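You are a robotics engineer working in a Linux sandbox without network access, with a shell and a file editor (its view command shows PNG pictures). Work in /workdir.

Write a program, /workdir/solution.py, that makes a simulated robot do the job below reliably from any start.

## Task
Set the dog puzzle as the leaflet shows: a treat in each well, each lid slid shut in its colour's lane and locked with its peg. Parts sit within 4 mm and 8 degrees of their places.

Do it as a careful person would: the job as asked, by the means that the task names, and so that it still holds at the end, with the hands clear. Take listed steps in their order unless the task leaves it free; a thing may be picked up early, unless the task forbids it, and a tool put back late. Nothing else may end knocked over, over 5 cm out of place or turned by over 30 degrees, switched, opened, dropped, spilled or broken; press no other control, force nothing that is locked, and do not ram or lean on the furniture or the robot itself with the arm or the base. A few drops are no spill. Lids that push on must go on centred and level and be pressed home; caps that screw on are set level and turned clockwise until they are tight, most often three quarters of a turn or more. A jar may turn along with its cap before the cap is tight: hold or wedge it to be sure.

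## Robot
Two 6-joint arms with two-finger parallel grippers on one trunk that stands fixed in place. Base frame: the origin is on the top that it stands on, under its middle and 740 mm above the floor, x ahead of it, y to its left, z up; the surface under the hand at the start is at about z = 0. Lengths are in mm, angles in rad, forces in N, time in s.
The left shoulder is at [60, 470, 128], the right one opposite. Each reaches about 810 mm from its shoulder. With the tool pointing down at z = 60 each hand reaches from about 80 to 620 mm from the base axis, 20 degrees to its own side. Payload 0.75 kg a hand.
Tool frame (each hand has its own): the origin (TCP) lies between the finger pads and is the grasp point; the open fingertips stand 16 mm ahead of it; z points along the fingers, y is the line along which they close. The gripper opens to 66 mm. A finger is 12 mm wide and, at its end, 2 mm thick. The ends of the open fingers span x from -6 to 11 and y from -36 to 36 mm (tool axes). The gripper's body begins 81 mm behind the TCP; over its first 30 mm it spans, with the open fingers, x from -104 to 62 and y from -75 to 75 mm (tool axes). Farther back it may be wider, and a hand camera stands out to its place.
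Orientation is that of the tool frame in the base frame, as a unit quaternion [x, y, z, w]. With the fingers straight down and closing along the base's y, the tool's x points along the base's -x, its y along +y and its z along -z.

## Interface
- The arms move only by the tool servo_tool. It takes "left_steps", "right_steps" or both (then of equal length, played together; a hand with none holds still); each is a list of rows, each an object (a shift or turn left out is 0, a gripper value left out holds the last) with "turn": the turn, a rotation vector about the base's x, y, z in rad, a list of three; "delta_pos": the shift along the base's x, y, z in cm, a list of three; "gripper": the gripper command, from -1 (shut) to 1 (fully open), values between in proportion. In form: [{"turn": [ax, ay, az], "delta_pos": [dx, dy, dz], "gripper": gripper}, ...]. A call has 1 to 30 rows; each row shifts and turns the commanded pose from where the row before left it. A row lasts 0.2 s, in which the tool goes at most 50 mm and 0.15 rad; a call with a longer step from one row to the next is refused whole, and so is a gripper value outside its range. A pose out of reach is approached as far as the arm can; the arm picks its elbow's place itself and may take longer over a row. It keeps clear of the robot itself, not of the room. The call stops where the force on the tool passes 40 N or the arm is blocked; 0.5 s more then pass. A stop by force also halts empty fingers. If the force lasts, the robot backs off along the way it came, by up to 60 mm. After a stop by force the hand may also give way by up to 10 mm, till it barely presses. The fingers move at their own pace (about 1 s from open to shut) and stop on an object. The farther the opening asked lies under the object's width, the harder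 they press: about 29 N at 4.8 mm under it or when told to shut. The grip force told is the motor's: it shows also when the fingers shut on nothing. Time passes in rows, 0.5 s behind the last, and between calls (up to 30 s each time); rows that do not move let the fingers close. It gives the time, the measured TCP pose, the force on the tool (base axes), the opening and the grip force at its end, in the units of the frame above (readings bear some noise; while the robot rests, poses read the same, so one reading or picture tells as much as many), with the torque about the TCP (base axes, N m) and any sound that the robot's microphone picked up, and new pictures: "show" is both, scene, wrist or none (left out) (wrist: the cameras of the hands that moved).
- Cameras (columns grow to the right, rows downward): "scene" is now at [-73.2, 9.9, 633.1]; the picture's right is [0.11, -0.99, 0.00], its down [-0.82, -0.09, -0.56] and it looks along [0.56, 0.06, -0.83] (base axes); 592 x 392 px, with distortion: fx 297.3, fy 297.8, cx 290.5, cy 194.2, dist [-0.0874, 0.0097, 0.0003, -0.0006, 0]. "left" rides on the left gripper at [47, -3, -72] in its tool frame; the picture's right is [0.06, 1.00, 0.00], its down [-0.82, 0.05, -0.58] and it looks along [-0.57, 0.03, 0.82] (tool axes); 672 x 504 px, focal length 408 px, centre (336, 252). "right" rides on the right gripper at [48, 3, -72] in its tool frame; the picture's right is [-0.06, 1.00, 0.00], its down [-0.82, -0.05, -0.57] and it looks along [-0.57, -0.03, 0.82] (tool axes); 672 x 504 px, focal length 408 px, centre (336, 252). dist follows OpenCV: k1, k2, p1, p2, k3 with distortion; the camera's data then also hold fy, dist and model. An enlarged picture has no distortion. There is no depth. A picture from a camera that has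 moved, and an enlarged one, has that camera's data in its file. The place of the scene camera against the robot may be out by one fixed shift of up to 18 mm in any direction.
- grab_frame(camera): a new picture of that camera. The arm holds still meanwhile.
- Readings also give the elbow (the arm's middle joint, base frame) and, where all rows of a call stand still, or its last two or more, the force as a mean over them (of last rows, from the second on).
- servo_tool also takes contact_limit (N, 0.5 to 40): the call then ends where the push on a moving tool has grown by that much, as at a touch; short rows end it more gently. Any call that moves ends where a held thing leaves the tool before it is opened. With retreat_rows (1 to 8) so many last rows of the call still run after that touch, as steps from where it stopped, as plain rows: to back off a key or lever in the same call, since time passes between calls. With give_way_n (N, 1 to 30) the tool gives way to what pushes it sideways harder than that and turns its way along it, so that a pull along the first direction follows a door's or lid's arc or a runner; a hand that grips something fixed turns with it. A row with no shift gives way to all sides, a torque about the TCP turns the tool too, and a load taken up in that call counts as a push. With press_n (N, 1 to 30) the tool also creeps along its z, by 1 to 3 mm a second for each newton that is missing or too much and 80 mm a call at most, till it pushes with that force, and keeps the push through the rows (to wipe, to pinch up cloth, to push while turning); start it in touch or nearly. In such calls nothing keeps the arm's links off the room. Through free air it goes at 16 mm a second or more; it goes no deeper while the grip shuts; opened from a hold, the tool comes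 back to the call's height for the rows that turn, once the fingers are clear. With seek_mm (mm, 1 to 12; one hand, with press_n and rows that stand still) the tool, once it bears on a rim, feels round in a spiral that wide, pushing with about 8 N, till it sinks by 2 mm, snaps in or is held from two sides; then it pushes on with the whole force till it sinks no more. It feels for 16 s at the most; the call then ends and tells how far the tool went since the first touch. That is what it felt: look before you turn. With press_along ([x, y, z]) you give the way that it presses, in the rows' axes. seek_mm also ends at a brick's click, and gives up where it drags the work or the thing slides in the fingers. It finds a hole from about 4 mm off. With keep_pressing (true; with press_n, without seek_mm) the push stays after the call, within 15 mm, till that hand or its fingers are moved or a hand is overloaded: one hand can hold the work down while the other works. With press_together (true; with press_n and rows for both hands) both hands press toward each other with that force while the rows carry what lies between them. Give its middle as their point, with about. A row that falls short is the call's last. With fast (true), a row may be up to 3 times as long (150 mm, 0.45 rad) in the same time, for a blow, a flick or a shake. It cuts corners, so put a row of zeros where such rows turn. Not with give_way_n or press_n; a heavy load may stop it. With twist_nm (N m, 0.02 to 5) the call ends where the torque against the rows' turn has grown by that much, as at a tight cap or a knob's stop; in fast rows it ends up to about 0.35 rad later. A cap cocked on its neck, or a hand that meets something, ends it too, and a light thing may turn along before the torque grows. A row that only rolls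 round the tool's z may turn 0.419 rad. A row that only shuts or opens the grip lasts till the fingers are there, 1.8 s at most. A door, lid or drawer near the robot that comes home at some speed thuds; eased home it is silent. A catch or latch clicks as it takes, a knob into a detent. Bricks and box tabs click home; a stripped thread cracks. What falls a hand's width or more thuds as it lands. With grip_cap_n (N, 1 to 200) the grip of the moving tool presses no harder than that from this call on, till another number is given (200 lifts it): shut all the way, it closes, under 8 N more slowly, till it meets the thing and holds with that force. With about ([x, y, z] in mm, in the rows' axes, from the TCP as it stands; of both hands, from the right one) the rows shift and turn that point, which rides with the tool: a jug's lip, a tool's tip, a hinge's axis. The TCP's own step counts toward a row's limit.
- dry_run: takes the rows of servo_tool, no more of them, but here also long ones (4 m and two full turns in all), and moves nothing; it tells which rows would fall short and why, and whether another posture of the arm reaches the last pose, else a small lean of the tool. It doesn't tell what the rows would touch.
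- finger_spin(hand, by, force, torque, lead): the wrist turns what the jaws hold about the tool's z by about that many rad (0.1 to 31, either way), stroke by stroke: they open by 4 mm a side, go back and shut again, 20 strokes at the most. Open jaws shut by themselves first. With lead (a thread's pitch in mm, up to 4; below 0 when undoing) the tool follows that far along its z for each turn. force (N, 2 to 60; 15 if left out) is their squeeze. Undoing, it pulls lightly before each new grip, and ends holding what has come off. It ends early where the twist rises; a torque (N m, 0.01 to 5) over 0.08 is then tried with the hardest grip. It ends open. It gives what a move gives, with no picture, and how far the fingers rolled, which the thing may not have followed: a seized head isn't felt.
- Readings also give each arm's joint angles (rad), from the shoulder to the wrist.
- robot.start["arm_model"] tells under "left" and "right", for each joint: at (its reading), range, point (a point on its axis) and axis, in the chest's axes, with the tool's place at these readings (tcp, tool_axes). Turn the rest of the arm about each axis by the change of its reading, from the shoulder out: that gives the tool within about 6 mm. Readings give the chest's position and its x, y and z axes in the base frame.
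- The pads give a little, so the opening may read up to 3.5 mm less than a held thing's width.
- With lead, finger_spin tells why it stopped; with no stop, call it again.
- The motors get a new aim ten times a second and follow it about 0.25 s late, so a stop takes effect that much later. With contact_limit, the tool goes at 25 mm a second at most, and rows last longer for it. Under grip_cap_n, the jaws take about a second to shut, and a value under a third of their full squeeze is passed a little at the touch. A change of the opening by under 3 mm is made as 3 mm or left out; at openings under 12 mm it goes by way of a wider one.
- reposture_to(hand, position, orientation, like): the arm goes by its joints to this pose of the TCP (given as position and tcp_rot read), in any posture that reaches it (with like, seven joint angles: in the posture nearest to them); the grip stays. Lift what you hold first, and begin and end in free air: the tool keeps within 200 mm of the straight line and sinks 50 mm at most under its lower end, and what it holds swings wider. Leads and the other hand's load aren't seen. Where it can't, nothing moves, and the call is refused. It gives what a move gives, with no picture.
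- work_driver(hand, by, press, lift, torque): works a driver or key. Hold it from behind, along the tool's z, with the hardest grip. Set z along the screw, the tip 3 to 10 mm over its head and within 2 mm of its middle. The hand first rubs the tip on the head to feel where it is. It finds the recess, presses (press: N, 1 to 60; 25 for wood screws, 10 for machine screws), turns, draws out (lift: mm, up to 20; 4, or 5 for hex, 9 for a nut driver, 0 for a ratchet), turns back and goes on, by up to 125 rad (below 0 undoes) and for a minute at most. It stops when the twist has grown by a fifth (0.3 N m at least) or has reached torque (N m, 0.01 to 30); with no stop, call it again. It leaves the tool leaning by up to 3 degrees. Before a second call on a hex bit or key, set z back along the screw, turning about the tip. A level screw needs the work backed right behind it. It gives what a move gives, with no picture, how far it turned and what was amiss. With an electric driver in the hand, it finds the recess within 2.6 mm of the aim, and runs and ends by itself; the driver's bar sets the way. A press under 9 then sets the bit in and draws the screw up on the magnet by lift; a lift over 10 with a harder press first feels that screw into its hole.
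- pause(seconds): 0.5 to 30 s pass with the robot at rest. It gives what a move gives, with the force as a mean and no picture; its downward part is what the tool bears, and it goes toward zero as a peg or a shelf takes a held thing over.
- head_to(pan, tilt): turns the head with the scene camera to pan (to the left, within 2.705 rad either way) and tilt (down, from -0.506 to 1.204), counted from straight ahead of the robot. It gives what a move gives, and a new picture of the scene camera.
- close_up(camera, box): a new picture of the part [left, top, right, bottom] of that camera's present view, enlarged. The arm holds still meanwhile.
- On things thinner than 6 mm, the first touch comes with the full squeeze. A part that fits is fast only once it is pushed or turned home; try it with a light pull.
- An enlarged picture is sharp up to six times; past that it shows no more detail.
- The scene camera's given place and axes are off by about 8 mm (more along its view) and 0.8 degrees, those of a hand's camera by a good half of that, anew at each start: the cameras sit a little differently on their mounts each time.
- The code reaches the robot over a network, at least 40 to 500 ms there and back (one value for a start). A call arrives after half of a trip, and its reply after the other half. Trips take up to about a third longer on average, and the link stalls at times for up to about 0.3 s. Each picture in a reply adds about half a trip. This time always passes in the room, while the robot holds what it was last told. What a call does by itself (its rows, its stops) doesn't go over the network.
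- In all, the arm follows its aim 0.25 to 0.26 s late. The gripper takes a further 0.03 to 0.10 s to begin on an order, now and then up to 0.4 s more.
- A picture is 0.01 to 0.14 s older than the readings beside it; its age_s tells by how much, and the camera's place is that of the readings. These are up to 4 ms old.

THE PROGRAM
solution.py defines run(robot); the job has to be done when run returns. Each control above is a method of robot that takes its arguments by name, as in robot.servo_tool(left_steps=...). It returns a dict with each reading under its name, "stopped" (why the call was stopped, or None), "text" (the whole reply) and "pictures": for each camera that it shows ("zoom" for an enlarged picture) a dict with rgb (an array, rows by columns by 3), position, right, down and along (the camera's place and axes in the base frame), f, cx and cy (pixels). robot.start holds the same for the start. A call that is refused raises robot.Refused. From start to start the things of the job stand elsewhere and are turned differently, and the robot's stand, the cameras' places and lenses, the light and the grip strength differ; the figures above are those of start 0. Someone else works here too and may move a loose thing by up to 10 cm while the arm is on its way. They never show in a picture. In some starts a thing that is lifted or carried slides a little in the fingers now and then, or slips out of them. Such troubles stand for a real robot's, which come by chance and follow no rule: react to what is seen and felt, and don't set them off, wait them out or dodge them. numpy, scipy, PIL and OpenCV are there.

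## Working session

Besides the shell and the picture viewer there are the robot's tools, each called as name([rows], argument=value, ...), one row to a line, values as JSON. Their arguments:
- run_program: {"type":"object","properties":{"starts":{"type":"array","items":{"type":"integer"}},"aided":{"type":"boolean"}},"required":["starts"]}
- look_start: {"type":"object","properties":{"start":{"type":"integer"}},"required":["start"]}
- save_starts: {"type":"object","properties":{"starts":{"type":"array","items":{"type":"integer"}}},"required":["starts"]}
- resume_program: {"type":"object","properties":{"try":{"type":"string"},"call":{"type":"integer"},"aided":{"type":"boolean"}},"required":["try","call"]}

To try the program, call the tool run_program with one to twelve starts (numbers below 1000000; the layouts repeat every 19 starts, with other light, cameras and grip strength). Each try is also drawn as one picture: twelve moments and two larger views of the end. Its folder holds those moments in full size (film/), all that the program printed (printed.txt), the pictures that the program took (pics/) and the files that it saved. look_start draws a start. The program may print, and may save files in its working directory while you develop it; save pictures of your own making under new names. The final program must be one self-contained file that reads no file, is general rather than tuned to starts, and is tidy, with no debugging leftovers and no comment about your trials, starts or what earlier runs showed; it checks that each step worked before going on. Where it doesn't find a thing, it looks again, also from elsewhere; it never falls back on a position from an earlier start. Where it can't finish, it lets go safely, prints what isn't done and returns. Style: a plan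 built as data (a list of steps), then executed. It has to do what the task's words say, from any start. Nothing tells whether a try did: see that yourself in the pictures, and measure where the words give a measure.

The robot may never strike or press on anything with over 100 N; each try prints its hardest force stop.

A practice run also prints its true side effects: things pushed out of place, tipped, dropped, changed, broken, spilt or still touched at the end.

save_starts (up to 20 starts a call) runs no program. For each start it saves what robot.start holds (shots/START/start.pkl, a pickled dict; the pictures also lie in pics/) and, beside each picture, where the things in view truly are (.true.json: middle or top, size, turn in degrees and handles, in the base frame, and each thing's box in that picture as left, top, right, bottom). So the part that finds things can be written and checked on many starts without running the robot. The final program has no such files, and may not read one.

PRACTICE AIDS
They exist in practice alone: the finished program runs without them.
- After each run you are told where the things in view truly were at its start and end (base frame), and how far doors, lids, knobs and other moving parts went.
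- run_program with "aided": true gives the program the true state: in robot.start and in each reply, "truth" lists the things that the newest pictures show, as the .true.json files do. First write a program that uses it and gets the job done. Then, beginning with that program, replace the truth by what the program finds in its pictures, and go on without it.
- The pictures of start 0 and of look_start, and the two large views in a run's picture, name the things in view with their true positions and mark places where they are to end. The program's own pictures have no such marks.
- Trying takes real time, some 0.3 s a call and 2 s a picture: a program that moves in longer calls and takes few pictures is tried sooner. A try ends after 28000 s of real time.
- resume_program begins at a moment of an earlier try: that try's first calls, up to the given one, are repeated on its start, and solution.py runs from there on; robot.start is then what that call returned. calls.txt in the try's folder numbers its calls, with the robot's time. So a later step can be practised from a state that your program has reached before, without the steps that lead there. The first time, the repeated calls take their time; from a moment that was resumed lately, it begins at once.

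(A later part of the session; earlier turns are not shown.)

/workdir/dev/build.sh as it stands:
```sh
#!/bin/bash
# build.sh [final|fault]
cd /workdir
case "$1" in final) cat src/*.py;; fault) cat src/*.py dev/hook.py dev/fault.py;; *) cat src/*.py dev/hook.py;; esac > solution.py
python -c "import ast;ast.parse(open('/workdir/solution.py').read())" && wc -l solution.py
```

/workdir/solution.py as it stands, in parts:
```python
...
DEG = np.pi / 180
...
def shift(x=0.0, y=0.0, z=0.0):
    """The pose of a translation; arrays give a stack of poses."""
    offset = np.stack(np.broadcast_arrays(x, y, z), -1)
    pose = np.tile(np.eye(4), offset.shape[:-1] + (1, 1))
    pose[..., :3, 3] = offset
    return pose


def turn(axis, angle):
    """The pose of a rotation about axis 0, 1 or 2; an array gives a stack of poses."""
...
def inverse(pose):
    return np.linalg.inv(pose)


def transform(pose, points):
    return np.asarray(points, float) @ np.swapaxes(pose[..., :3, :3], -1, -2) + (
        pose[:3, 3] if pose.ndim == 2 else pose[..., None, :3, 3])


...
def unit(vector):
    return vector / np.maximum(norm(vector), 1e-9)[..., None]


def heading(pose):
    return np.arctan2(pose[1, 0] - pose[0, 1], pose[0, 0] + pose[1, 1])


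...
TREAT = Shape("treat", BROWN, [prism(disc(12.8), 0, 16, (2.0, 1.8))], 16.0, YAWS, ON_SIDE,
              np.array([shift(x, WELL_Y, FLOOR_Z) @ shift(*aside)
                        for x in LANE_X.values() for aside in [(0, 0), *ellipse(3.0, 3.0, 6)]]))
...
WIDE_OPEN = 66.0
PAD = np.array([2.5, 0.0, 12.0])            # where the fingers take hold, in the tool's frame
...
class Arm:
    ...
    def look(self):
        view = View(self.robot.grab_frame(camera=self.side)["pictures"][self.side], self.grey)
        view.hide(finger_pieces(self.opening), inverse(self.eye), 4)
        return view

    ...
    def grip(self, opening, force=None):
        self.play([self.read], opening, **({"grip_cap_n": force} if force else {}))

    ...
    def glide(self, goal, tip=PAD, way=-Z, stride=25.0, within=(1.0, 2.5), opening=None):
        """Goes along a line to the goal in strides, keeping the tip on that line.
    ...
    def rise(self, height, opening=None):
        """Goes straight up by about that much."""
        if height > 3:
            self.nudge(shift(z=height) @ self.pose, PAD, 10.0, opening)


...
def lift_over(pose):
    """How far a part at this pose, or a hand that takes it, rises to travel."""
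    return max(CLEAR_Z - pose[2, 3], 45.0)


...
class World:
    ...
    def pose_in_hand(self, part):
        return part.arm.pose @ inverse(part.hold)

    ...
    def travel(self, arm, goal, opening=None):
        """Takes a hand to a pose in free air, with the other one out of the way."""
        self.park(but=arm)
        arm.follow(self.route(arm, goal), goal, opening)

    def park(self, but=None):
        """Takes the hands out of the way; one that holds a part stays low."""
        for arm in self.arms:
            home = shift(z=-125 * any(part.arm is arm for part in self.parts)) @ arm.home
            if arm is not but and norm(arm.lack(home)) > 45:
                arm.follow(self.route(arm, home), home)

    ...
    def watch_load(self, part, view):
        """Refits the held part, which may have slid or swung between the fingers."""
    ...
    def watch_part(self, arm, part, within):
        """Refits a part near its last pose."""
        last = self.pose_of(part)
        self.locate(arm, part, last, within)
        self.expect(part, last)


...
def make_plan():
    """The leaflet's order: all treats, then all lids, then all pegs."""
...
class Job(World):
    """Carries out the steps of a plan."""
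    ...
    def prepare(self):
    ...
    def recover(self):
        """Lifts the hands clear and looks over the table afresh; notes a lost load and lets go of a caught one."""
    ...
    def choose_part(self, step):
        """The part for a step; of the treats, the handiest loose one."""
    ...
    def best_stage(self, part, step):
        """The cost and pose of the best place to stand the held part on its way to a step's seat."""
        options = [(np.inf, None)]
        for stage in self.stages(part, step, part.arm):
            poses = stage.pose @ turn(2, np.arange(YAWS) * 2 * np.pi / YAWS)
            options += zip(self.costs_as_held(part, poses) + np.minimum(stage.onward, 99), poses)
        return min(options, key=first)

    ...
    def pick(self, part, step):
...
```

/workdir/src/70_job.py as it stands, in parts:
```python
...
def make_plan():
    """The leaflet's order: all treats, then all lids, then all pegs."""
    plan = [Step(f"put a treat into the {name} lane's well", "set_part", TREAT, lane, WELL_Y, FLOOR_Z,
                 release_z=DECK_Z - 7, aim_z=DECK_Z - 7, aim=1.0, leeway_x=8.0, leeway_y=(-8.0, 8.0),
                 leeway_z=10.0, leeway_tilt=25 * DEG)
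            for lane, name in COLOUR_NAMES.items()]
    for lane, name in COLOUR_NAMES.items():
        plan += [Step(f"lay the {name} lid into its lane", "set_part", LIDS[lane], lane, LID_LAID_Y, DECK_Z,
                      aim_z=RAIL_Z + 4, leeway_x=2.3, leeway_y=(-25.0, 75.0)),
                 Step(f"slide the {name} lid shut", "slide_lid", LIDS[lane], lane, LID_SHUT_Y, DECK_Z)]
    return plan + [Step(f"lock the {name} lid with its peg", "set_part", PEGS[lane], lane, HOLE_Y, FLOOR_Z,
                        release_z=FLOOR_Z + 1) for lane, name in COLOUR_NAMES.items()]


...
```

```bash
cd /workdir; for s in 511 430; do sort -s -k1,1n -k2,2n runs/032_start$s/drops.txt | cut -c1-125 | sed 's/  */ /g'; echo; done
```

```text
8 3.2 | dx 0.9 dy -1.9 dz -7.5 | tilt 0.3 pad [ 0.3 -0. 12.1] w 24.2>27.4 drift [ 0.3 -0.7 -1. ] right
8 3.2 | dx 0.8 dy 1.8 dz -6.6 | tilt 0.5 pad [ 0.3 -0. 12.6] w 24.4>27.3 drift [ 0.1 -1.5 -1.4] right
8 3.2 | dx 0.2 dy -2.6 dz -5.3 | tilt 0.8 pad [ 0.4 0.1 12.3] w 24.5>27.4 drift [ 1.3 -0.2 -0.1] right
8 3.2 | dx 1.0 dy 3.2 dz -5.8 | tilt 0.6 pad [ 0.4 -0.1 12.3] w 24.2>27.2 drift [ 0.7 -0.7 -0.4] right
8 3.2 | dx 0.6 dy -3.2 dz -7.5 | tilt 0.9 pad [-1. -0.6 11.4] w 24.5>27.4 drift [-0.3 -1.6 -1.9] right
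8 3.2 | dx 0.8 dy 1.8 dz -7.4 | tilt 0.5 pad [-0.7 -0. 11.7] w 24.5>27.4 drift [-0.1 -0.3 -0.2] right
8 3.2 | dx 0.6 dy 2.1 dz -7.8 | tilt 0.8 pad [ 1.3 -0.1 12.1] w 24.2>27.2 drift [-0. -1.4 -1.3] right
8 3.2 | dx 0.6 dy -2.3 dz -6.9 | tilt 0.4 pad [-0.6 -0.2 11.5] w 24.5>27.4 drift [ 0.1 0.4 -0.6] right
8 3.2 | dx 0.7 dy -2.7 dz -6.0 | tilt 0.3 pad [-0.4 -0.2 12.3] w 24.6>27.6 drift [ 0. -1.2 -1. ] right
8 3.2 | dx 0.6 dy -0.7 dz -6.5 | tilt 0.6 pad [-1.1 -0.3 15.2] w 24.5>27.4 drift [ 0.1 -0.8 -0.1] right
8 3.2 | dx 0.2 dy 1.0 dz -8.1 | tilt 1.1 pad [-1.4 -0.9 12.9] w 24.4>27.3 drift [-1.8 -0.3 -0.2] right
8 3.2 | dx 0.5 dy 3.2 dz -5.1 | tilt 0.3 pad [ 0.7 -0. 11.7] w 24.4>27.3 drift [ 0.1 -0.4 -0.7] right
13 3.2 | dx 0.5 dy 0.3 dz -12.4 | tilt 0.8 pad [ 0.2 -0.2 12.1] w 24.5>27.4 drift [-0.2 -1.9 -1.5] right
13 3.2 | dx 0.7 dy -2.1 dz -13.0 | tilt 0.8 pad [-1.7 -1. 10.5] w 24.6>27.6 drift [-0.2 -0.1 -0.6] right
13 3.2 | dx 0.5 dy -0.1 dz -11.5 | tilt 0.5 pad [-0.7 -0.2 13.2] w 24.2>27.2 drift [-0.1 -0.3 -0.3] right
13 3.2 | dx 0.2 dy -1.4 dz -11.4 | tilt 0.5 pad [-0.6 -0.2 11.5] w 24.5>27.4 drift [ 0. 0.1 -0.4] right
13 3.2 | dx 0.8 dy -0.4 dz -11.8 | tilt 0.6 pad [-0.7 -0. 11.8] w 24.2>28.1 drift [-0.4 -2. -0.9] right
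13 3.2 | dx 0.1 dy 0.6 dz -12.7 | tilt 0.5 pad [-0.1 -0.1 11.4] w 24.2>27.2 drift [-0.4 0.5 -0.8] right
13 3.2 | dx 1.4 dy -1.4 dz -12.3 | tilt 0.8 pad [-0.9 -0.2 11.3] w 24.5>27.4 drift [-1.8 0.4 -0.2] right
13 3.2 | dx 0.2 dy -1.7 dz -10.2 | tilt 0.8 pad [-2.1 -1.2 11.2] w 24.5>27.4 drift [-0. -1. 0.] right
13 3.2 | dx 1.0 dy -0.1 dz -12.5 | tilt 0.7 pad [ 0.2 -0. 12.8] w 24.5>27.4 drift [-0.2 -0.1 -1.3] right
13 3.2 | dx 0.1 dy -1.3 dz -10.8 | tilt 0.9 pad [-1. -0.6 11.5] w 24.5>27.4 drift [-0. -0.1 -0.2] right
13 3.2 | dx 2.1 dy 2.3 dz -13.3 | tilt 0.8 pad [ 0.3 -0. 11.7] w 24.6>27.6 drift [ 0.5 -0.1 -0.9] right
13 3.2 | dx 0.2 dy -1.5 dz -11.4 | tilt 0.7 pad [-1.1 -0.6 11.5] w 24.8>27.9 drift [ 0. -0.1 -0.3] right
13 7.0 | dx 0.5 dy -0.3 dz -11.3 | tilt 0.8 pad [ 0.7 -1.2 13.2] w 24.4>31.4 drift [-0.4 -0.2 -0.6] right
13 7.0 | dx 0.8 dy -1.2 dz -12.1 | tilt 0.7 pad [-0.2 -0.1 10.1] w 24.5>31.5 drift [-1.8 -0.3 -0.4] right
13 7.0 | dx -0.1 dy -0.5 dz -11.9 | tilt 0.4 pad [-1.3 -0.8 11.6] w 24.5>31.5 drift [ 0. 0.1 -0.4] right
13 7.0 | dx 0.3 dy 0.1 dz -11.9 | tilt 0.6 pad [-1.7 -0.9 12.3] w 24.5>31.5 drift [-0.2 -0.2 -0.5] right
13 7.0 | dx 0.3 dy -0.5 dz -12.2 | tilt 0.6 pad [-0.5 -0.3 12.6] w 24.5>31.5 drift [ 0.1 0.1 -0.3] right
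13 7.0 | dx 0.4 dy 0.4 dz -13.1 | tilt 0.7 pad [-0.2 -0.1 10.8] w 24.2>31.2 drift [-0.4 -1.3 -1.9] right
13 7.0 | dx 0.3 dy -1.8 dz -12.5 | tilt 0.5 pad [-0.7 -0.4 12.1] w 24.8>31.8 drift [ 0.1 -0.2 -1. ] right
13 7.0 | dx 0.8 dy -1.2 dz -11.9 | tilt 0.4 pad [-0.6 -0.2 11.7] w 24.4>31.4 drift [ 0.1 0.1 -0.4] right
13 7.0 | dx 0.0 dy -0.3 dz -11.4 | tilt 0.5 pad [-0.8 -0.5 12.2] w 24.5>31.5 drift [ 1.5 0.1 -0.3] right
13 7.0 | dx 0.6 dy -0.4 dz -11.9 | tilt 0.7 pad [-0.3 -0.2 12.7] w 24.4>31.4 drift [-0.1 -1.6 -1.3] right
13 7.0 | dx 0.3 dy -0.4 dz -11.8 | tilt 0.4 pad [-1.3 -0.8 13. ] w 24.5>31.5 drift [-0.1 -0.3 -0.5] right
13 7.0 | dx 0.5 dy 0.3 dz -11.6 | tilt 0.7 pad [ 1.1 0. 12.9] w 24.5>31.5 drift [-0.3 -1.7 -1.7] right

8 3.2 | dx 1.6 dy -0.7 dz -4.3 | tilt 0.5 pad [-1.4 0.4 12.5] w 24.6>27.5 drift [-0.7 0.9 -0.7] right
8 3.2 | dx 0.6 dy -0.2 dz -4.0 | tilt 0.5 pad [-0.8 0.2 12.8] w 24.4>27.3 drift [ 0.6 -0.3 -0.1] right
8 3.2 | dx 0.7 dy 0.5 dz -6.2 | tilt 0.7 pad [-1.3 0.3 11.9] w 24.9>27.8 drift [-0.3 0.3 -0.6] right
8 3.2 | dx 0.9 dy -0.9 dz -4.9 | tilt 0.1 pad [-0.5 0.1 12. ] w 24.4>27.5 drift [-0.5 -0.2 -0.5] right
8 3.2 | dx 0.1 dy -0.1 dz -5.9 | tilt 1.0 pad [-0.9 0.2 11.1] w 24.9>27.8 drift [-0.1 0.9 -0.3] right
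8 3.2 | dx 0.3 dy 0.2 dz -7.0 | tilt 0.5 pad [-1.3 0.3 13. ] w 24.9>27.8 drift [-1.6 -0.8 -1.8] right
8 3.2 | dx 0.8 dy -0.3 dz -6.2 | tilt 0.3 pad [-0.8 0.2 13.1] w 24.4>27.5 drift [ 0.1 -0.3 -1.7] right
8 3.2 | dx 0.2 dy -0.1 dz -4.4 | tilt 0.5 pad [-1. 0.2 12.2] w 24.6>27.5 drift [ 1.9 0.4 -0.2] right
8 3.2 | dx 1.2 dy -0.8 dz -6.1 | tilt 0.6 pad [-1.4 0.3 11. ] w 24.4>27.3 drift [-0.2 -0.1 -0.5] right
8 3.2 | dx 0.8 dy -0.4 dz -6.1 | tilt 0.4 pad [-1.4 0.3 12.1] w 24.6>27.5 drift [-0.5 -0.2 -0.5] right
8 3.2 | dx 1.2 dy -0.8 dz -4.0 | tilt 1.0 pad [-1. 0.2 11.8] w 24.9>27.8 drift [-0.5 -0. -0.1] right
8 3.2 | dx -0.0 dy -0.0 dz -5.6 | tilt 0.7 pad [-0.6 0.1 10.7] w 24.4>27.3 drift [ 0.2 0.3 -0.7] right
13 3.2 | dx 0.4 dy 0.0 dz -10.5 | tilt 0.8 pad [-0.1 -0.1 11.2] w 24.4>27.3 drift [-0.2 -0.1 -0.3] right
13 3.2 | dx 0.6 dy -0.3 dz -11.0 | tilt 0.9 pad [-0.1 -0. 11.9] w 24.4>27.8 drift [-0.3 -0.3 -0.9] right
13 3.2 | dx 0.8 dy 0.2 dz -11.3 | tilt 0.8 pad [-1. 0.3 10.9] w 24.4>27.3 drift [-0.2 -0.1 -0.5] right
13 3.2 | dx 0.6 dy 0.1 dz -11.5 | tilt 0.9 pad [-0.4 0.1 10.9] w 24.9>27.8 drift [-0.2 -0.3 -0.5] right
13 3.2 | dx 0.6 dy 0.5 dz -12.1 | tilt 0.8 pad [-0.8 0.2 11.7] w 24.4>27.3 drift [-0.5 -0.3 -1. ] right
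13 3.2 | dx 1.0 dy -0.5 dz -11.6 | tilt 0.8 pad [-0.2 0. 12.6] w 24.4>27.5 drift [-0.2 0.2 -1. ] right
13 3.2 | dx 0.6 dy 0.4 dz -11.7 | tilt 0.8 pad [-0.6 0.1 11.9] w 24.4>27.3 drift [-0.7 0.4 -1.2] right
13 3.2 | dx 1.1 dy 0.5 dz -10.6 | tilt 0.8 pad [-0.7 0.2 11.4] w 24.4>27.3 drift [-0.5 0. -0.6] right
13 3.2 | dx 0.9 dy -0.7 dz -11.2 | tilt 0.8 pad [-1.4 0.4 10.6] w 24.6>27.5 drift [-0.8 0.9 -0.8] right
13 3.2 | dx 0.8 dy 0.3 dz -11.6 | tilt 0.3 pad [-0.4 0.1 11.3] w 24.4>27.5 drift [ 0. -0.2 -0.3] right
13 3.2 | dx 0.8 dy -0.1 dz -9.6 | tilt 0.5 pad [-0.8 0.2 12.3] w 24.4>27.3 drift [-0.5 -0. -0.1] right
13 3.2 | dx 0.7 dy 0.3 dz -12.0 | tilt 0.7 pad [-1.5 0.3 12.3] w 24.4>27.3 drift [-0.4 0.1 -0.8] right
13 7.0 | dx 0.4 dy -0.1 dz -11.7 | tilt 0.9 pad [-1.1 -0.6 13.7] w 24.9>31.9 drift [ 0.1 0. -0.3] right
13 7.0 | dx 0.5 dy 0.3 dz -9.9 | tilt 0.8 pad [-1.7 0.4 10.9] w 24.4>31.6 drift [ 1. 0. -0.] right
13 7.0 | dx 0.8 dy 0.2 dz -11.5 | tilt 0.7 pad [-0.7 0.2 12.5] w 24.4>31.6 drift [-0.4 -0.1 -0.5] right
13 7.0 | dx 0.5 dy -0.0 dz -10.3 | tilt 1.0 pad [-0.8 0.2 12.4] w 24.4>31.3 drift [-0.2 -0.1 -0.2] right
13 7.0 | dx 0.2 dy -0.7 dz -11.0 | tilt 1.0 pad [-0.1 -0. 12.4] w 24.6>31.6 drift [-0.5 1. -0.1] right
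13 7.0 | dx 0.8 dy 0.0 dz -11.3 | tilt 0.5 pad [-0.5 0.1 13. ] w 24.4>31.3 drift [-0.9 -0.3 -0.9] right
13 7.0 | dx 0.7 dy -0.0 dz -12.1 | tilt 0.7 pad [-0.6 0.1 12. ] w 24.4>31.6 drift [-0. -0. -1.1] right
13 7.0 | dx -1.0 dy -0.0 dz -12.5 | tilt 0.8 pad [-1.2 0.3 12.3] w 24.9>31.9 drift [ 0. -0.4 -0.7] right
13 7.0 | dx 0.6 dy 0.6 dz -10.1 | tilt 0.8 pad [-1.3 0.3 13.3] w 24.4>31.3 drift [-0.1 -0.2 -0.5] right
13 7.0 | dx -0.1 dy -1.3 dz -11.2 | tilt 0.8 pad [-0.6 0.1 11.1] w 24.9>31.9 drift [-0.3 -0.3 -0.5] right
13 7.0 | dx 0.6 dy 0.2 dz -10.6 | tilt 0.9 pad [-0.2 0. 11.6] w 24.4>31.3 drift [-0.3 -0.2 -0.3] right
13 7.0 | dx 0.4 dy 0.3 dz -10.9 | tilt 0.5 pad [-0.5 0.1 13.3] w 24.4>31.6 drift [ 0. -0.1 -0.5] right
```

```bash
cd /workdir; cat > dev/exp_drop.py <<'E'


def run(robot):
    job = Job(robot, make_plan()); job.prepare()
    step = job.plan[0]; part = job.choose_part(step); spot = None; out = []
    conds = [(13, 7), (13, 3.2), (8, 7), (13, 20)]
    for n in range(28):
        try:
            h, wider = conds[n % 4]
            if not part.arm: job.pick(part, step)
            arm = part.arm
            if spot is None:
                spot = job.best_stage(part, step)[1]
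                job.travel(arm, shift(z=lift_over(spot)) @ spot @ part.hold)
            now = job.pose_in_hand(part)
            pose = shift(*spot[:3, 3]) @ turn(2, heading(now))
            job.travel(arm, shift(z=h + 25) @ pose @ part.hold)
            job.watch_load(part, arm.look())
            arm.glide(shift(z=h) @ pose @ part.hold, inverse(part.hold)[:3, 3], stride=8.0, within=(1.0, 2.0))
            t0 = arm.pose
            job.watch_load(part, arm.look())
            before, tool, hold = job.pose_in_hand(part), arm.pose, part.hold
            part.arm, part.pose = None, pose
            arm.grip(arm.opening + wider)
            y = unit(tool[:3, 1] * [1, 1, 0]); x = np.cross(y, -Z); R = np.array([x, y, Z])
            drift = R @ (arm.pose - tool)[:3, 3]; creep = R @ (tool - t0)[:3, 3]
            job.watch_part(arm, part, 30)
            d1 = R @ (transform(part.pose, TREAT.middle) - transform(before, TREAT.middle))
            arm.rise(25); arm.rise(25, WIDE_OPEN)
            job.watch_part(arm, part, 30)
            d2 = R @ (transform(part.pose, TREAT.middle) - transform(before, TREAT.middle))
            f = lambda v: '(' + ' '.join('%.1f' % c for c in v) + ')'
            out.append('%d %.0f | open %s risen %s creep %s drift %s h%.0f' % (h, wider, f(d1), f(d2), f(creep), f(drift), heading(tool) / DEG))
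        except job.setbacks as e:
            out.append('setback %s' % e); job.recover()
            if part.pose is None and not part.arm: break
    open('drops.txt', 'w').write('\n'.join(out) + '\n')
    job.park()
E
cat src/*.py dev/exp_drop.py > solution.py
```

```text
(no output)
```

run_program(starts=[511,120])

```text
start 511: the program ran to its end; ended at 1605 s after 909 calls; force stops 0; side effects: none; picture: runs/033_start511/film.png
truly, at the start (base frame, mm): dog puzzle board middle [341.0, -11.0, 21.0], turned 4.0 degrees; dog treat middle [307.0, -289.0, 12.0], turned -103.0 degrees; red sliding lid middle [344.0, 206.0, 16.0], turned 160.0 degrees; round peg middle [188.0, -175.0, 26.0], turned -147.0 degrees; dog treat middle [293.0, -347.0, 12.0], turned -103.0 degrees; blue sliding lid middle [430.0, 293.0, 16.0], turned 155.0 degrees; square peg middle [470.0, 158.0, 26.0], turned -74.0 degrees; dog treat middle [365.0, -303.0, 12.0], turned -103.0 degrees; yellow sliding lid middle [161.0, 322.0, 16.0], turned -23.0 degrees; six-sided peg middle [323.0, -199.0, 26.0], turned -63.0 degrees; dog treat middle [352.0, -361.0, 12.0], turned -103.0 degrees; green sliding lid middle [249.0, 345.0, 16.0], turned -12.0 degrees; oval peg middle [301.0, 129.0, 26.0], turned 121.0 degrees; treat dish middle [329.0, -325.0, 4.0], turned -103.0 degrees; leaflet middle [628.0, -57.0, 133.0], turned -89.0 degrees
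truly, at the end (base frame, mm): dog puzzle board middle [341.0, -11.0, 21.0], turned 4.0 degrees; dog treat middle [103.0, -121.0, 8.0], turned 136.0 degrees; red sliding lid middle [344.0, 206.0, 16.0], turned 160.0 degrees; round peg middle [188.0, -175.0, 26.0], turned -147.0 degrees; dog treat middle [293.0, -347.0, 12.0], turned -103.0 degrees; blue sliding lid middle [430.0, 293.0, 16.0], turned 155.0 degrees; square peg middle [470.0, 158.0, 26.0], turned -74.0 degrees; dog treat middle [365.0, -303.0, 12.0], turned -103.0 degrees; yellow sliding lid middle [161.0, 322.0, 16.0], turned -23.0 degrees; six-sided peg middle [323.0, -199.0, 26.0], turned -63.0 degrees; dog treat middle [352.0, -361.0, 12.0], turned -103.0 degrees; green sliding lid middle [249.0, 345.0, 16.0], turned -12.0 degrees; oval peg middle [301.0, 129.0, 26.0], turned 121.0 degrees; treat dish middle [329.0, -325.0, 4.0], turned -103.0 degrees

start 120: the program ran to its end; ended at 1273 s after 860 calls; force stops 0; side effects: none; picture: runs/033_start120/film.png
truly, at the start (base frame, mm): dog puzzle board middle [294.0, -10.0, 21.0], turned -90.0 degrees; dog treat middle [201.0, -269.0, 12.0], turned -80.0 degrees; red sliding lid middle [364.0, 205.0, 16.0], turned -47.0 degrees; round peg middle [433.0, 47.0, 26.0], turned -77.0 degrees; dog treat middle [212.0, -328.0, 12.0], turned -80.0 degrees; blue sliding lid middle [337.0, 303.0, 16.0], turned -162.0 degrees; square peg middle [152.0, 28.0, 26.0], turned -94.0 degrees; dog treat middle [260.0, -259.0, 12.0], turned -80.0 degrees; yellow sliding lid middle [213.0, 244.0, 16.0], turned -45.0 degrees; six-sided peg middle [119.0, -294.0, 26.0], turned -102.0 degrees; dog treat middle [271.0, -318.0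, 12.0], turned -80.0 degrees; green sliding lid middle [233.0, 374.0, 16.0], turned -65.0 degrees; oval peg middle [139.0, 174.0, 26.0], turned 15.0 degrees; treat dish middle [236.0, -294.0, 4.0], turned -80.0 degrees; leaflet middle [594.0, -30.0, 133.0], turned -90.0 degrees
truly, at the end (base frame, mm): dog puzzle board middle [294.0, -10.0, 21.0], turned -90.0 degrees; dog treat middle [201.0, -269.0, 12.0], turned -80.0 degrees; red sliding lid middle [364.0, 205.0, 16.0], turned -47.0 degrees; round peg middle [433.0, 47.0, 26.0], turned -77.0 degrees; dog treat middle [212.0, -328.0, 12.0], turned -80.0 degrees; blue sliding lid middle [337.0, 303.0, 16.0], turned -162.0 degrees; square peg middle [152.0, 28.0, 26.0], turned -94.0 degrees; dog treat middle [100.0, 61.0, 8.0], turned 116.0 degrees; yellow sliding lid middle [213.0, 244.0, 16.0], turned -45.0 degrees; six-sided peg middle [119.0, -294.0, 26.0], turned -102.0 degrees; dog treat middle [271.0, -318.0, 12.0], turned -80.0 degrees; green sliding lid middle [233.0, 374.0, 16.0], turned -65.0 degrees; oval peg middle [139.0, 174.0, 26.0], turned 15.0 degrees; treat dish middle [236.0, -294.0, 4.0], turned -80.0 degrees
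```

```bash
cd /workdir; for s in 511 120; do sort -s -k1,1n -k2,2n runs/033_start$s/drops.txt | sed 's/-0\.0/0/g'; echo; done
```

```text
8 7 | open (0.2 0.4 -5.6) risen (0.9 2.0 -5.1) creep (0.0 0.0 0.0) drift (-0.1 0.3 -0.4) h99
8 7 | open (0.3 -1.0 -5.9) risen (0.4 -1.2 -5.8) creep (0.0 0.0 0.0) drift (-0.1 0.9 -0.1) h11
8 7 | open (0.5 0.9 -6.9) risen (0.8 2.0 -6.9) creep (0.0 0.0 0.0) drift (-0.2 1.9 -1.6) h99
8 7 | open (0.4 0.2 -6.0) risen (0.8 1.7 -6.3) creep (0.0 0.0 0.0) drift (0.0 0.1 -0.3) h-164
8 7 | open (0.4 0.3 -7.3) risen (0.6 0.3 -7.2) creep (0.0 0.0 0.0) drift (0 0.1 -0.4) h24
8 7 | open (0.7 -0.3 -6.4) risen (1.3 -0.3 -6.2) creep (0.0 0.0 0.0) drift (-0.1 0.4 -0.4) h-1
8 7 | open (0.8 -0.3 -7.3) risen (1.2 0.2 -7.7) creep (0.0 0.0 0.0) drift (-0.3 0.6 -1.0) h60
13 3 | open (0.0 0.1 -12.1) risen (0.0 -0.3 -11.5) creep (0.0 0.0 0.0) drift (-0.8 -0.1 -0.9) h49
13 3 | open (1.1 1.5 -12.0) risen (1.6 1.7 -12.0) creep (0.0 0.0 0.0) drift (0.0 0.5 -0.9) h89
13 3 | open (0.5 -0.4 -12.0) risen (0.3 -0.2 -11.8) creep (0.0 0.0 0.0) drift (0.1 -0.4 -0.5) h157
13 3 | open (0.4 0.1 -12.2) risen (0.6 0.0 -12.1) creep (0.0 0.0 0.0) drift (-0.1 0.3 -0.4) h34
13 3 | open (0.3 0.0 -12.2) risen (0.6 0.4 -12.3) creep (0.0 0.0 0.0) drift (-0.2 0.5 -0.5) h-45
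13 3 | open (0.1 0.9 -13.0) risen (0.8 1.0 -12.7) creep (0.0 0.0 0.0) drift (-0.4 1.1 -1.9) h-37
13 3 | open (0.4 0 -12.0) risen (0.6 0 -12.0) creep (0.0 0.0 0.0) drift (-1.3 2.0 -1.7) h-17
13 7 | open (0.4 -0.2 -12.4) risen (0.9 -0.2 -12.3) creep (0.0 0.0 0.0) drift (-0.6 2.0 -1.8) h-158
13 7 | open (1.2 -1.4 -12.0) risen (1.1 -1.7 -12.1) creep (0.0 0.0 0.0) drift (0.1 -0.2 -0.6) h52
13 7 | open (0.4 0.0 -11.9) risen (0.6 0.5 -12.2) creep (0.0 0.0 0.0) drift (-0.2 0.3 -0.5) h32
13 7 | open (0.5 0.0 -11.8) risen (0.8 -0.2 -11.7) creep (0.0 0.0 0.0) drift (-0.1 0.4 -0.5) h-78
13 7 | open (0.4 0.6 -11.6) risen (0.8 0.6 -11.4) creep (0.0 0.0 0.0) drift (-0.3 0.7 -0.8) h-44
13 7 | open (0.3 0.1 -12.2) risen (0.7 0.3 -12.0) creep (0.0 0.0 0.0) drift (-0.1 0.2 -0.5) h-17
13 7 | open (0.6 2.2 -12.3) risen (1.2 2.6 -12.9) creep (0.0 0.0 0.0) drift (-0.3 0.4 -0.7) h62
13 20 | open (0.2 0.2 -12.6) risen (1.0 0.3 -12.4) creep (0.0 0.0 0.0) drift (-0.4 0.3 -1.2) h-41
13 20 | open (0.7 0.5 -9.9) risen (0.9 0.3 -10.0) creep (0.0 0.0 0.0) drift (0.1 0.9 -0.4) h161
13 20 | open (0.3 0.3 -12.4) risen (0.8 0.3 -12.9) creep (0.0 0.0 0.0) drift (-0.2 0.4 -0.5) h92
13 20 | open (0.4 0.2 -12.2) risen (0.8 0.0 -12.2) creep (0.0 0.0 0.0) drift (-0.1 0.5 -0.9) h-18
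13 20 | open (0.6 0.1 -12.8) risen (1.1 0.4 -12.4) creep (0.0 0.0 0.0) drift (0 0.4 -0.7) h-10
13 20 | open (0.3 0.2 -11.8) risen (0.0 0 -11.7) creep (0.0 0.0 0.0) drift (-0.3 0.2 -1.1) h80
13 20 | open (1.1 1.5 -10.9) risen (1.6 1.1 -11.0) creep (0.0 0.0 0.0) drift (-0.3 1.9 -1.3) h63

8 7 | open (0.4 -0.3 -4.8) risen (0.6 -0.1 -5.0) creep (0.0 0.0 0.0) drift (-0.1 -0.1 0.0) h158
8 7 | open (0.6 0.0 -8.1) risen (0.6 0.1 -8.1) creep (0.0 0.0 0.0) drift (0 0.3 -1.8) h138
8 7 | open (0.2 -0.1 -6.0) risen (0.5 0.2 -6.0) creep (0.0 0.0 0.0) drift (-0.2 0.2 -1.1) h141
8 7 | open (0.7 -0.2 -6.3) risen (1.0 0.3 -6.6) creep (0.0 0.0 0.0) drift (-1.4 0.9 -1.6) h73
8 7 | open (-0.1 -0.9 -6.1) risen (-0.1 -0.9 -6.7) creep (0.0 0.0 0.0) drift (-0.1 0.1 -0.9) h-129
8 7 | open (0.6 0.1 -7.8) risen (0.8 0.3 -7.8) creep (0.0 0.0 0.0) drift (0.2 0.4 -0.8) h129
8 7 | open (0.5 -0.2 -6.8) risen (0.5 0.0 -6.8) creep (0.0 0.0 0.0) drift (-0.1 0.1 -0.7) h-158
13 3 | open (1.2 1.4 -10.6) risen (1.5 1.3 -10.7) creep (0.0 0.0 0.0) drift (0 -0.2 -0.7) h52
13 3 | open (0.7 -0.1 -12.0) risen (0.9 -0.2 -11.9) creep (0.0 0.0 0.0) drift (0 0.3 -1.0) h-121
13 3 | open (1.0 -0.3 -12.1) risen (1.2 -0.4 -12.3) creep (0.0 0.0 0.0) drift (0.3 0.1 -0.7) h-88
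13 3 | open (0.4 -0.2 -12.3) risen (0.5 -0.2 -12.6) creep (0.0 0.0 0.0) drift (-0.1 0.4 -0.6) h125
13 3 | open (0.6 0.1 -11.6) risen (0.9 0.3 -11.4) creep (0.0 0.0 0.0) drift (0.1 0.3 -0.9) h140
13 3 | open (0.4 -0.5 -11.5) risen (0.3 -0.6 -11.6) creep (0.0 0.0 0.0) drift (-0.2 -0.5 0.0) h157
13 3 | open (0.5 -0.3 -12.7) risen (0.4 -0.6 -13.2) creep (0.0 0.0 0.0) drift (0 0.0 -0.9) h133
13 7 | open (0.4 0.5 -12.2) risen (0.5 0.5 -12.3) creep (0.0 0.0 0.0) drift (0.2 0.1 -0.3) h-157
13 7 | open (0.7 0.1 -12.6) risen (0.5 0.1 -12.5) creep (0.0 0.0 0.0) drift (0.2 0.6 -0.9) h124
13 7 | open (0.8 0.5 -9.8) risen (1.0 0.3 -9.4) creep (0.0 0.0 0.0) drift (0.3 1.4 -0.1) h132
13 7 | open (0.4 -0.4 -10.8) risen (0.6 -0.8 -11.0) creep (0.0 0.0 0.0) drift (0.0 0.5 -0.2) h-164
13 7 | open (1.7 -1.1 -10.2) risen (1.7 -1.3 -10.1) creep (0.0 0.0 0.0) drift (0.1 0.7 0.1) h139
13 7 | open (0.7 -0.6 -9.4) risen (0.9 -0.7 -9.7) creep (0.0 0.0 0.0) drift (-0.1 0.3 -0.7) h-169
13 7 | open (0.6 -0.1 -11.6) risen (0.9 0 -11.5) creep (0.0 0.0 0.0) drift (0.0 0.3 -1.6) h136
13 20 | open (0.8 0.5 -11.7) risen (1.0 0.6 -11.9) creep (0.0 0.0 0.0) drift (0.1 0.8 -1.4) h-121
13 20 | open (0.8 0 -11.3) risen (0.9 0.0 -11.4) creep (0.0 0.0 0.0) drift (0.0 0.3 -0.8) h122
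13 20 | open (0.4 0 -12.2) risen (0.4 0.2 -12.0) creep (0.0 0.0 0.0) drift (-0.2 0.3 -0.9) h-88
13 20 | open (0.7 0.2 -11.9) risen (0.7 0.5 -12.0) creep (0.0 0.0 0.0) drift (0.2 0.4 -0.7) h174
13 20 | open (0.5 -0.5 -10.4) risen (0.6 -0.3 -10.8) creep (0.0 0.0 0.0) drift (-0.1 -0.5 0.3) h96
13 20 | open (0.2 0.1 -12.6) risen (0.5 0.0 -12.2) creep (0.0 0.0 0.0) drift (-1.4 0.7 -1.3) h-140
13 20 | open (0.5 0.5 -9.1) risen (0.6 0.2 -9.0) creep (0.0 0.0 0.0) drift (0.0 0.5 0) h99
```

```bash
cd /workdir; cat > dev/exp_drop.py <<'E'


def run(robot):
    job = Job(robot, make_plan()); job.prepare()
    step = job.plan[0]; part = job.choose_part(step); spot = None; out = []
    conds = [0, 1.0, 2.5]
    for n in range(66):
        try:
            h, cap = 13, conds[n % 3]
            if not part.arm:
                if spot is None: job.pick(part, step)
                else:
                    part.pose = shift(*part.pose[:2, 3]) @ turn(2, base + np.random.uniform(-0.3, 0.3))
                    grasp = part.pose @ hold0
                    arm.glide(shift(z=14) @ grasp, within=(2.0, 6.0), opening=40)
                    arm.glide(grasp, stride=10.0, within=(1.0, 2.0))
                    arm.grip(0, 5.0)
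                    hold = inverse(part.pose) @ arm.pose
                    part.hold = hold @ shift(y=transform(inverse(hold), 12 * Z)[1])
                    part.arm, part.pose = arm, None
                    arm.rise(30)
            arm = part.arm
            if spot is None:
                spot = job.best_stage(part, step)[1]
                job.travel(arm, shift(z=lift_over(spot)) @ spot @ part.hold)
                base = heading(spot); hold0 = part.hold.copy(); hold0[:3, 3] += [0, 0, 12] - transform(hold0, PAD)
            now = job.pose_in_hand(part)
            pose = shift(*spot[:3, 3]) @ turn(2, heading(now))
            arm.glide(shift(z=h) @ pose @ part.hold, inverse(part.hold)[:3, 3], stride=8.0, within=(2.0, 2.0))
            w = arm.opening
            if cap: arm.grip(0, cap)
            job.watch_load(part, arm.look())
            before, tool, hold, w2 = job.pose_in_hand(part), arm.pose, part.hold, arm.opening
            part.arm, part.pose = None, pose
            arm.grip(arm.opening + 7)
            y = unit(tool[:3, 1] * [1, 1, 0]); x = np.cross(y, -Z); R = np.array([x, y, Z])
            drift = R @ (arm.pose - tool)[:3, 3]
            job.watch_part(arm, part, 30)
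            d1 = R @ (transform(part.pose, TREAT.middle) - transform(before, TREAT.middle))
            arm.rise(15, 40)
            out.append([cap, w, w2, *d1, *drift, *transform(hold, PAD)])
        except job.setbacks as e:
            print('setback %s' % e); break
    np.savetxt('drops.txt', out, fmt='%.2f')
    job.park()
E
cat src/*.py dev/exp_drop.py > solution.py
cat > dev/drops.py <<'E'
import sys,numpy as np
D=np.vstack([np.loadtxt(f) for f in sys.argv[1:]])
for c in np.unique(D[:,0]):
    d=D[D[:,0]==c]; print('cond',c,len(d),'w %.2f>%.2f'%(d[:,1].mean(),d[:,2].mean()),'mean',d[:,3:6].mean(0).round(2),'drift',np.hypot(*d[:,6:8].T).mean().round(2))
    print('   ',' '.join('%.1f'%v for v in np.sort(np.hypot(d[:,3],d[:,4]))))
k=D[np.abs(D[:,4])>1.0]; print(k[:,[0,1,2,3,4,5,7,11]].round(1))
E
```

```text
(no output)
```

run_program(starts=[511])

```text
start 511: the program ran to its end; ended at 1845 s after 999 calls; force stops 0; side effects: none; picture: runs/034_start511/film.png
truly, at the start (base frame, mm): dog puzzle board middle [341.0, -11.0, 21.0], turned 4.0 degrees; dog treat middle [307.0, -289.0, 12.0], turned -103.0 degrees; red sliding lid middle [344.0, 206.0, 16.0], turned 160.0 degrees; round peg middle [188.0, -175.0, 26.0], turned -147.0 degrees; dog treat middle [293.0, -347.0, 12.0], turned -103.0 degrees; blue sliding lid middle [430.0, 293.0, 16.0], turned 155.0 degrees; square peg middle [470.0, 158.0, 26.0], turned -74.0 degrees; dog treat middle [365.0, -303.0, 12.0], turned -103.0 degrees; yellow sliding lid middle [161.0, 322.0, 16.0], turned -23.0 degrees; six-sided peg middle [323.0, -199.0, 26.0], turned -63.0 degrees; dog treat middle [352.0, -361.0, 12.0], turned -103.0 degrees; green sliding lid middle [249.0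, 345.0, 16.0], turned -12.0 degrees; oval peg middle [301.0, 129.0, 26.0], turned 121.0 degrees; treat dish middle [329.0, -325.0, 4.0], turned -103.0 degrees; leaflet middle [628.0, -57.0, 133.0], turned -89.0 degrees
truly, at the end (base frame, mm): dog puzzle board middle [341.0, -11.0, 21.0], turned 4.0 degrees; dog treat middle [132.0, -60.0, 8.0], turned -33.0 degrees; red sliding lid middle [344.0, 206.0, 16.0], turned 160.0 degrees; round peg middle [188.0, -175.0, 26.0], turned -147.0 degrees; dog treat middle [293.0, -347.0, 12.0], turned -103.0 degrees; blue sliding lid middle [430.0, 293.0, 16.0], turned 155.0 degrees; square peg middle [470.0, 158.0, 26.0], turned -74.0 degrees; dog treat middle [365.0, -303.0, 12.0], turned -103.0 degrees; yellow sliding lid middle [161.0, 322.0, 16.0], turned -23.0 degrees; six-sided peg middle [323.0, -199.0, 26.0], turned -63.0 degrees; dog treat middle [352.0, -361.0, 12.0], turned -103.0 degrees; green sliding lid middle [249.0, 345.0, 16.0], turned -12.0 degrees; oval peg middle [301.0, 129.0, 26.0], turned 121.0 degrees; treat dish middle [329.0, -325.0, 4.0], turned -103.0 degrees
```

```bash
cd /workdir; python dev/drops.py runs/034_start511/drops.txt
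```

```text
cond 0.0 22 w 24.76>24.76 mean [  0.29  -0.08 -12.34] drift 0.85
    0.2 0.3 0.3 0.4 0.4 0.5 0.5 0.5 0.6 0.6 0.6 0.6 0.6 0.6 0.6 0.7 0.7 1.2 1.6 1.7 1.9 2.3
cond 1.0 22 w 24.73>24.76 mean [  0.41  -0.17 -11.58] drift 0.69
    0.2 0.2 0.3 0.4 0.4 0.4 0.4 0.5 0.5 0.5 0.5 0.6 0.6 0.6 0.6 0.7 0.8 1.0 1.1 1.1 1.2 1.9
cond 2.5 22 w 24.80>24.80 mean [  0.43  -0.1  -11.69] drift 0.74
    0.2 0.2 0.3 0.4 0.5 0.5 0.6 0.6 0.6 0.6 0.7 0.7 0.7 0.8 0.9 1.2 1.2 1.2 1.3 1.5 1.6 1.7
[[  2.5  24.8  24.8   0.6  -1.1 -11.8  -0.7  11. ]
 [  2.5  24.8  24.8   0.    1.2 -13.8   0.2  11.4]
 [  1.   24.8  24.8   0.5  -1.9 -10.8  -0.9  11. ]
 [  0.   24.8  24.8   1.   -1.2 -13.8  -0.4  10. ]
 [  0.   24.8  24.8  -0.2   2.3 -13.5  -0.5  11.3]
 [  2.5  24.8  24.8   0.5  -1.1 -11.8  -0.4   8.2]
 [  0.   24.9  24.9   0.2  -1.7 -12.   -0.5  10.4]
 [  2.5  24.8  24.8   1.    1.4 -11.7   0.2   9.6]
 [  1.   24.8  24.8   0.3  -1.  -13.   -0.9  12.7]
 [  2.5  24.8  24.8   1.   -1.2 -11.8  -0.6  10.2]
 [  1.   24.8  24.8   0.5   1.1 -12.5  -1.   11.8]
 [  2.5  24.8  24.8   0.4  -1.4 -11.7  -0.4   9.5]]
```

```bash
cd /workdir; sed -i 's/release_z=DECK_Z - 7, aim_z=DECK_Z - 7, aim=1.0,/release_z=DECK_Z - 8, aim_z=DECK_Z - 8, aim=0.6,/' src/70_job.py; grep -n "aim=0.6" src/70_job.py; grep -n "GRIP_HEIGHT =" src/*.py; dev/build.sh; cat dev/meas.py dev/show.sh
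```

```text
41:                 release_z=DECK_Z - 8, aim_z=DECK_Z - 8, aim=0.6, leeway_x=8.0, leeway_y=(-8.0, 8.0),
src/50_planner.py:6:GRIP_HEIGHT = {"treat": 12.0, "lid": 17.0, "peg": 40.0}
2080 solution.py
"""line: start | board x y yaw | lids r b y g (x y yaw) | pegs (x y yaw) | treats (x y)..."""
import sys,numpy as np
L=[-112.5,-37.5,37.5,112.5]
for line in sys.stdin:
    if not line.strip(): continue
    s,b,l,p,t=[np.array(f.split(),float) for f in line.split('|')]
    a=np.radians(b[2]); R=np.array([[np.cos(a),np.sin(a)],[-np.sin(a),np.cos(a)]]); loc=lambda v:R@(v[:2]-b[:2])
    ang=lambda y,n:abs((y-b[2]+180/n)%(360/n)-180/n)
    l,p,t=l.reshape(4,3),p.reshape(4,3),t.reshape(-1,2)
    dl=[np.linalg.norm(loc(v)-[x,50]) for v,x in zip(l,L)]; dp=[np.linalg.norm(loc(v)-[x,-1]) for v,x in zip(p,L)]
    dt=[min((np.linalg.norm(loc(v)-[x,48.1]),x) for x in L) for v in t]
    da=[ang(v[2],2) for v in l]+[ang(v[2],n) for v,n in zip(p[1:],(4,6,2))]
    print('%d lid %.1f peg %.1f turn %.0f treats seen %d (wells %d) worst %.1f'%(s[0],max(dl),max(dp),max(da),len(t),len({x for _,x in dt}),max([d for d,_ in dt],default=0)))
#!/bin/bash
# show.sh RUN [brief|mid|full] : condensed trace
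d=$(ls -d /workdir/runs/$1* | tail -1)
case ${2:-brief} in
 brief) grep -E "STEP|SETBACK|CRASH|Error|seat|ROUTE|stand_aside|review|search|hookerr|File" $d/dbg.txt | sed -E 's/STEP (put a treat into the|lay the|slide the|lock the) ([a-z]+).*/\1 \2/; s/put a treat into the/TREAT/; s/lay the/LAY/; s/slide the/SLIDE/; s/lock the/PEG/; s/ +/ /g';;
 mid) grep -vE "found|fit_board|leaflet|glide| dry | cal [1-7] " $d/dbg.txt | sed -E 's/ +/ /g';;
 full) sed -E 's/ +/ /g' $d/dbg.txt;;
esac
```

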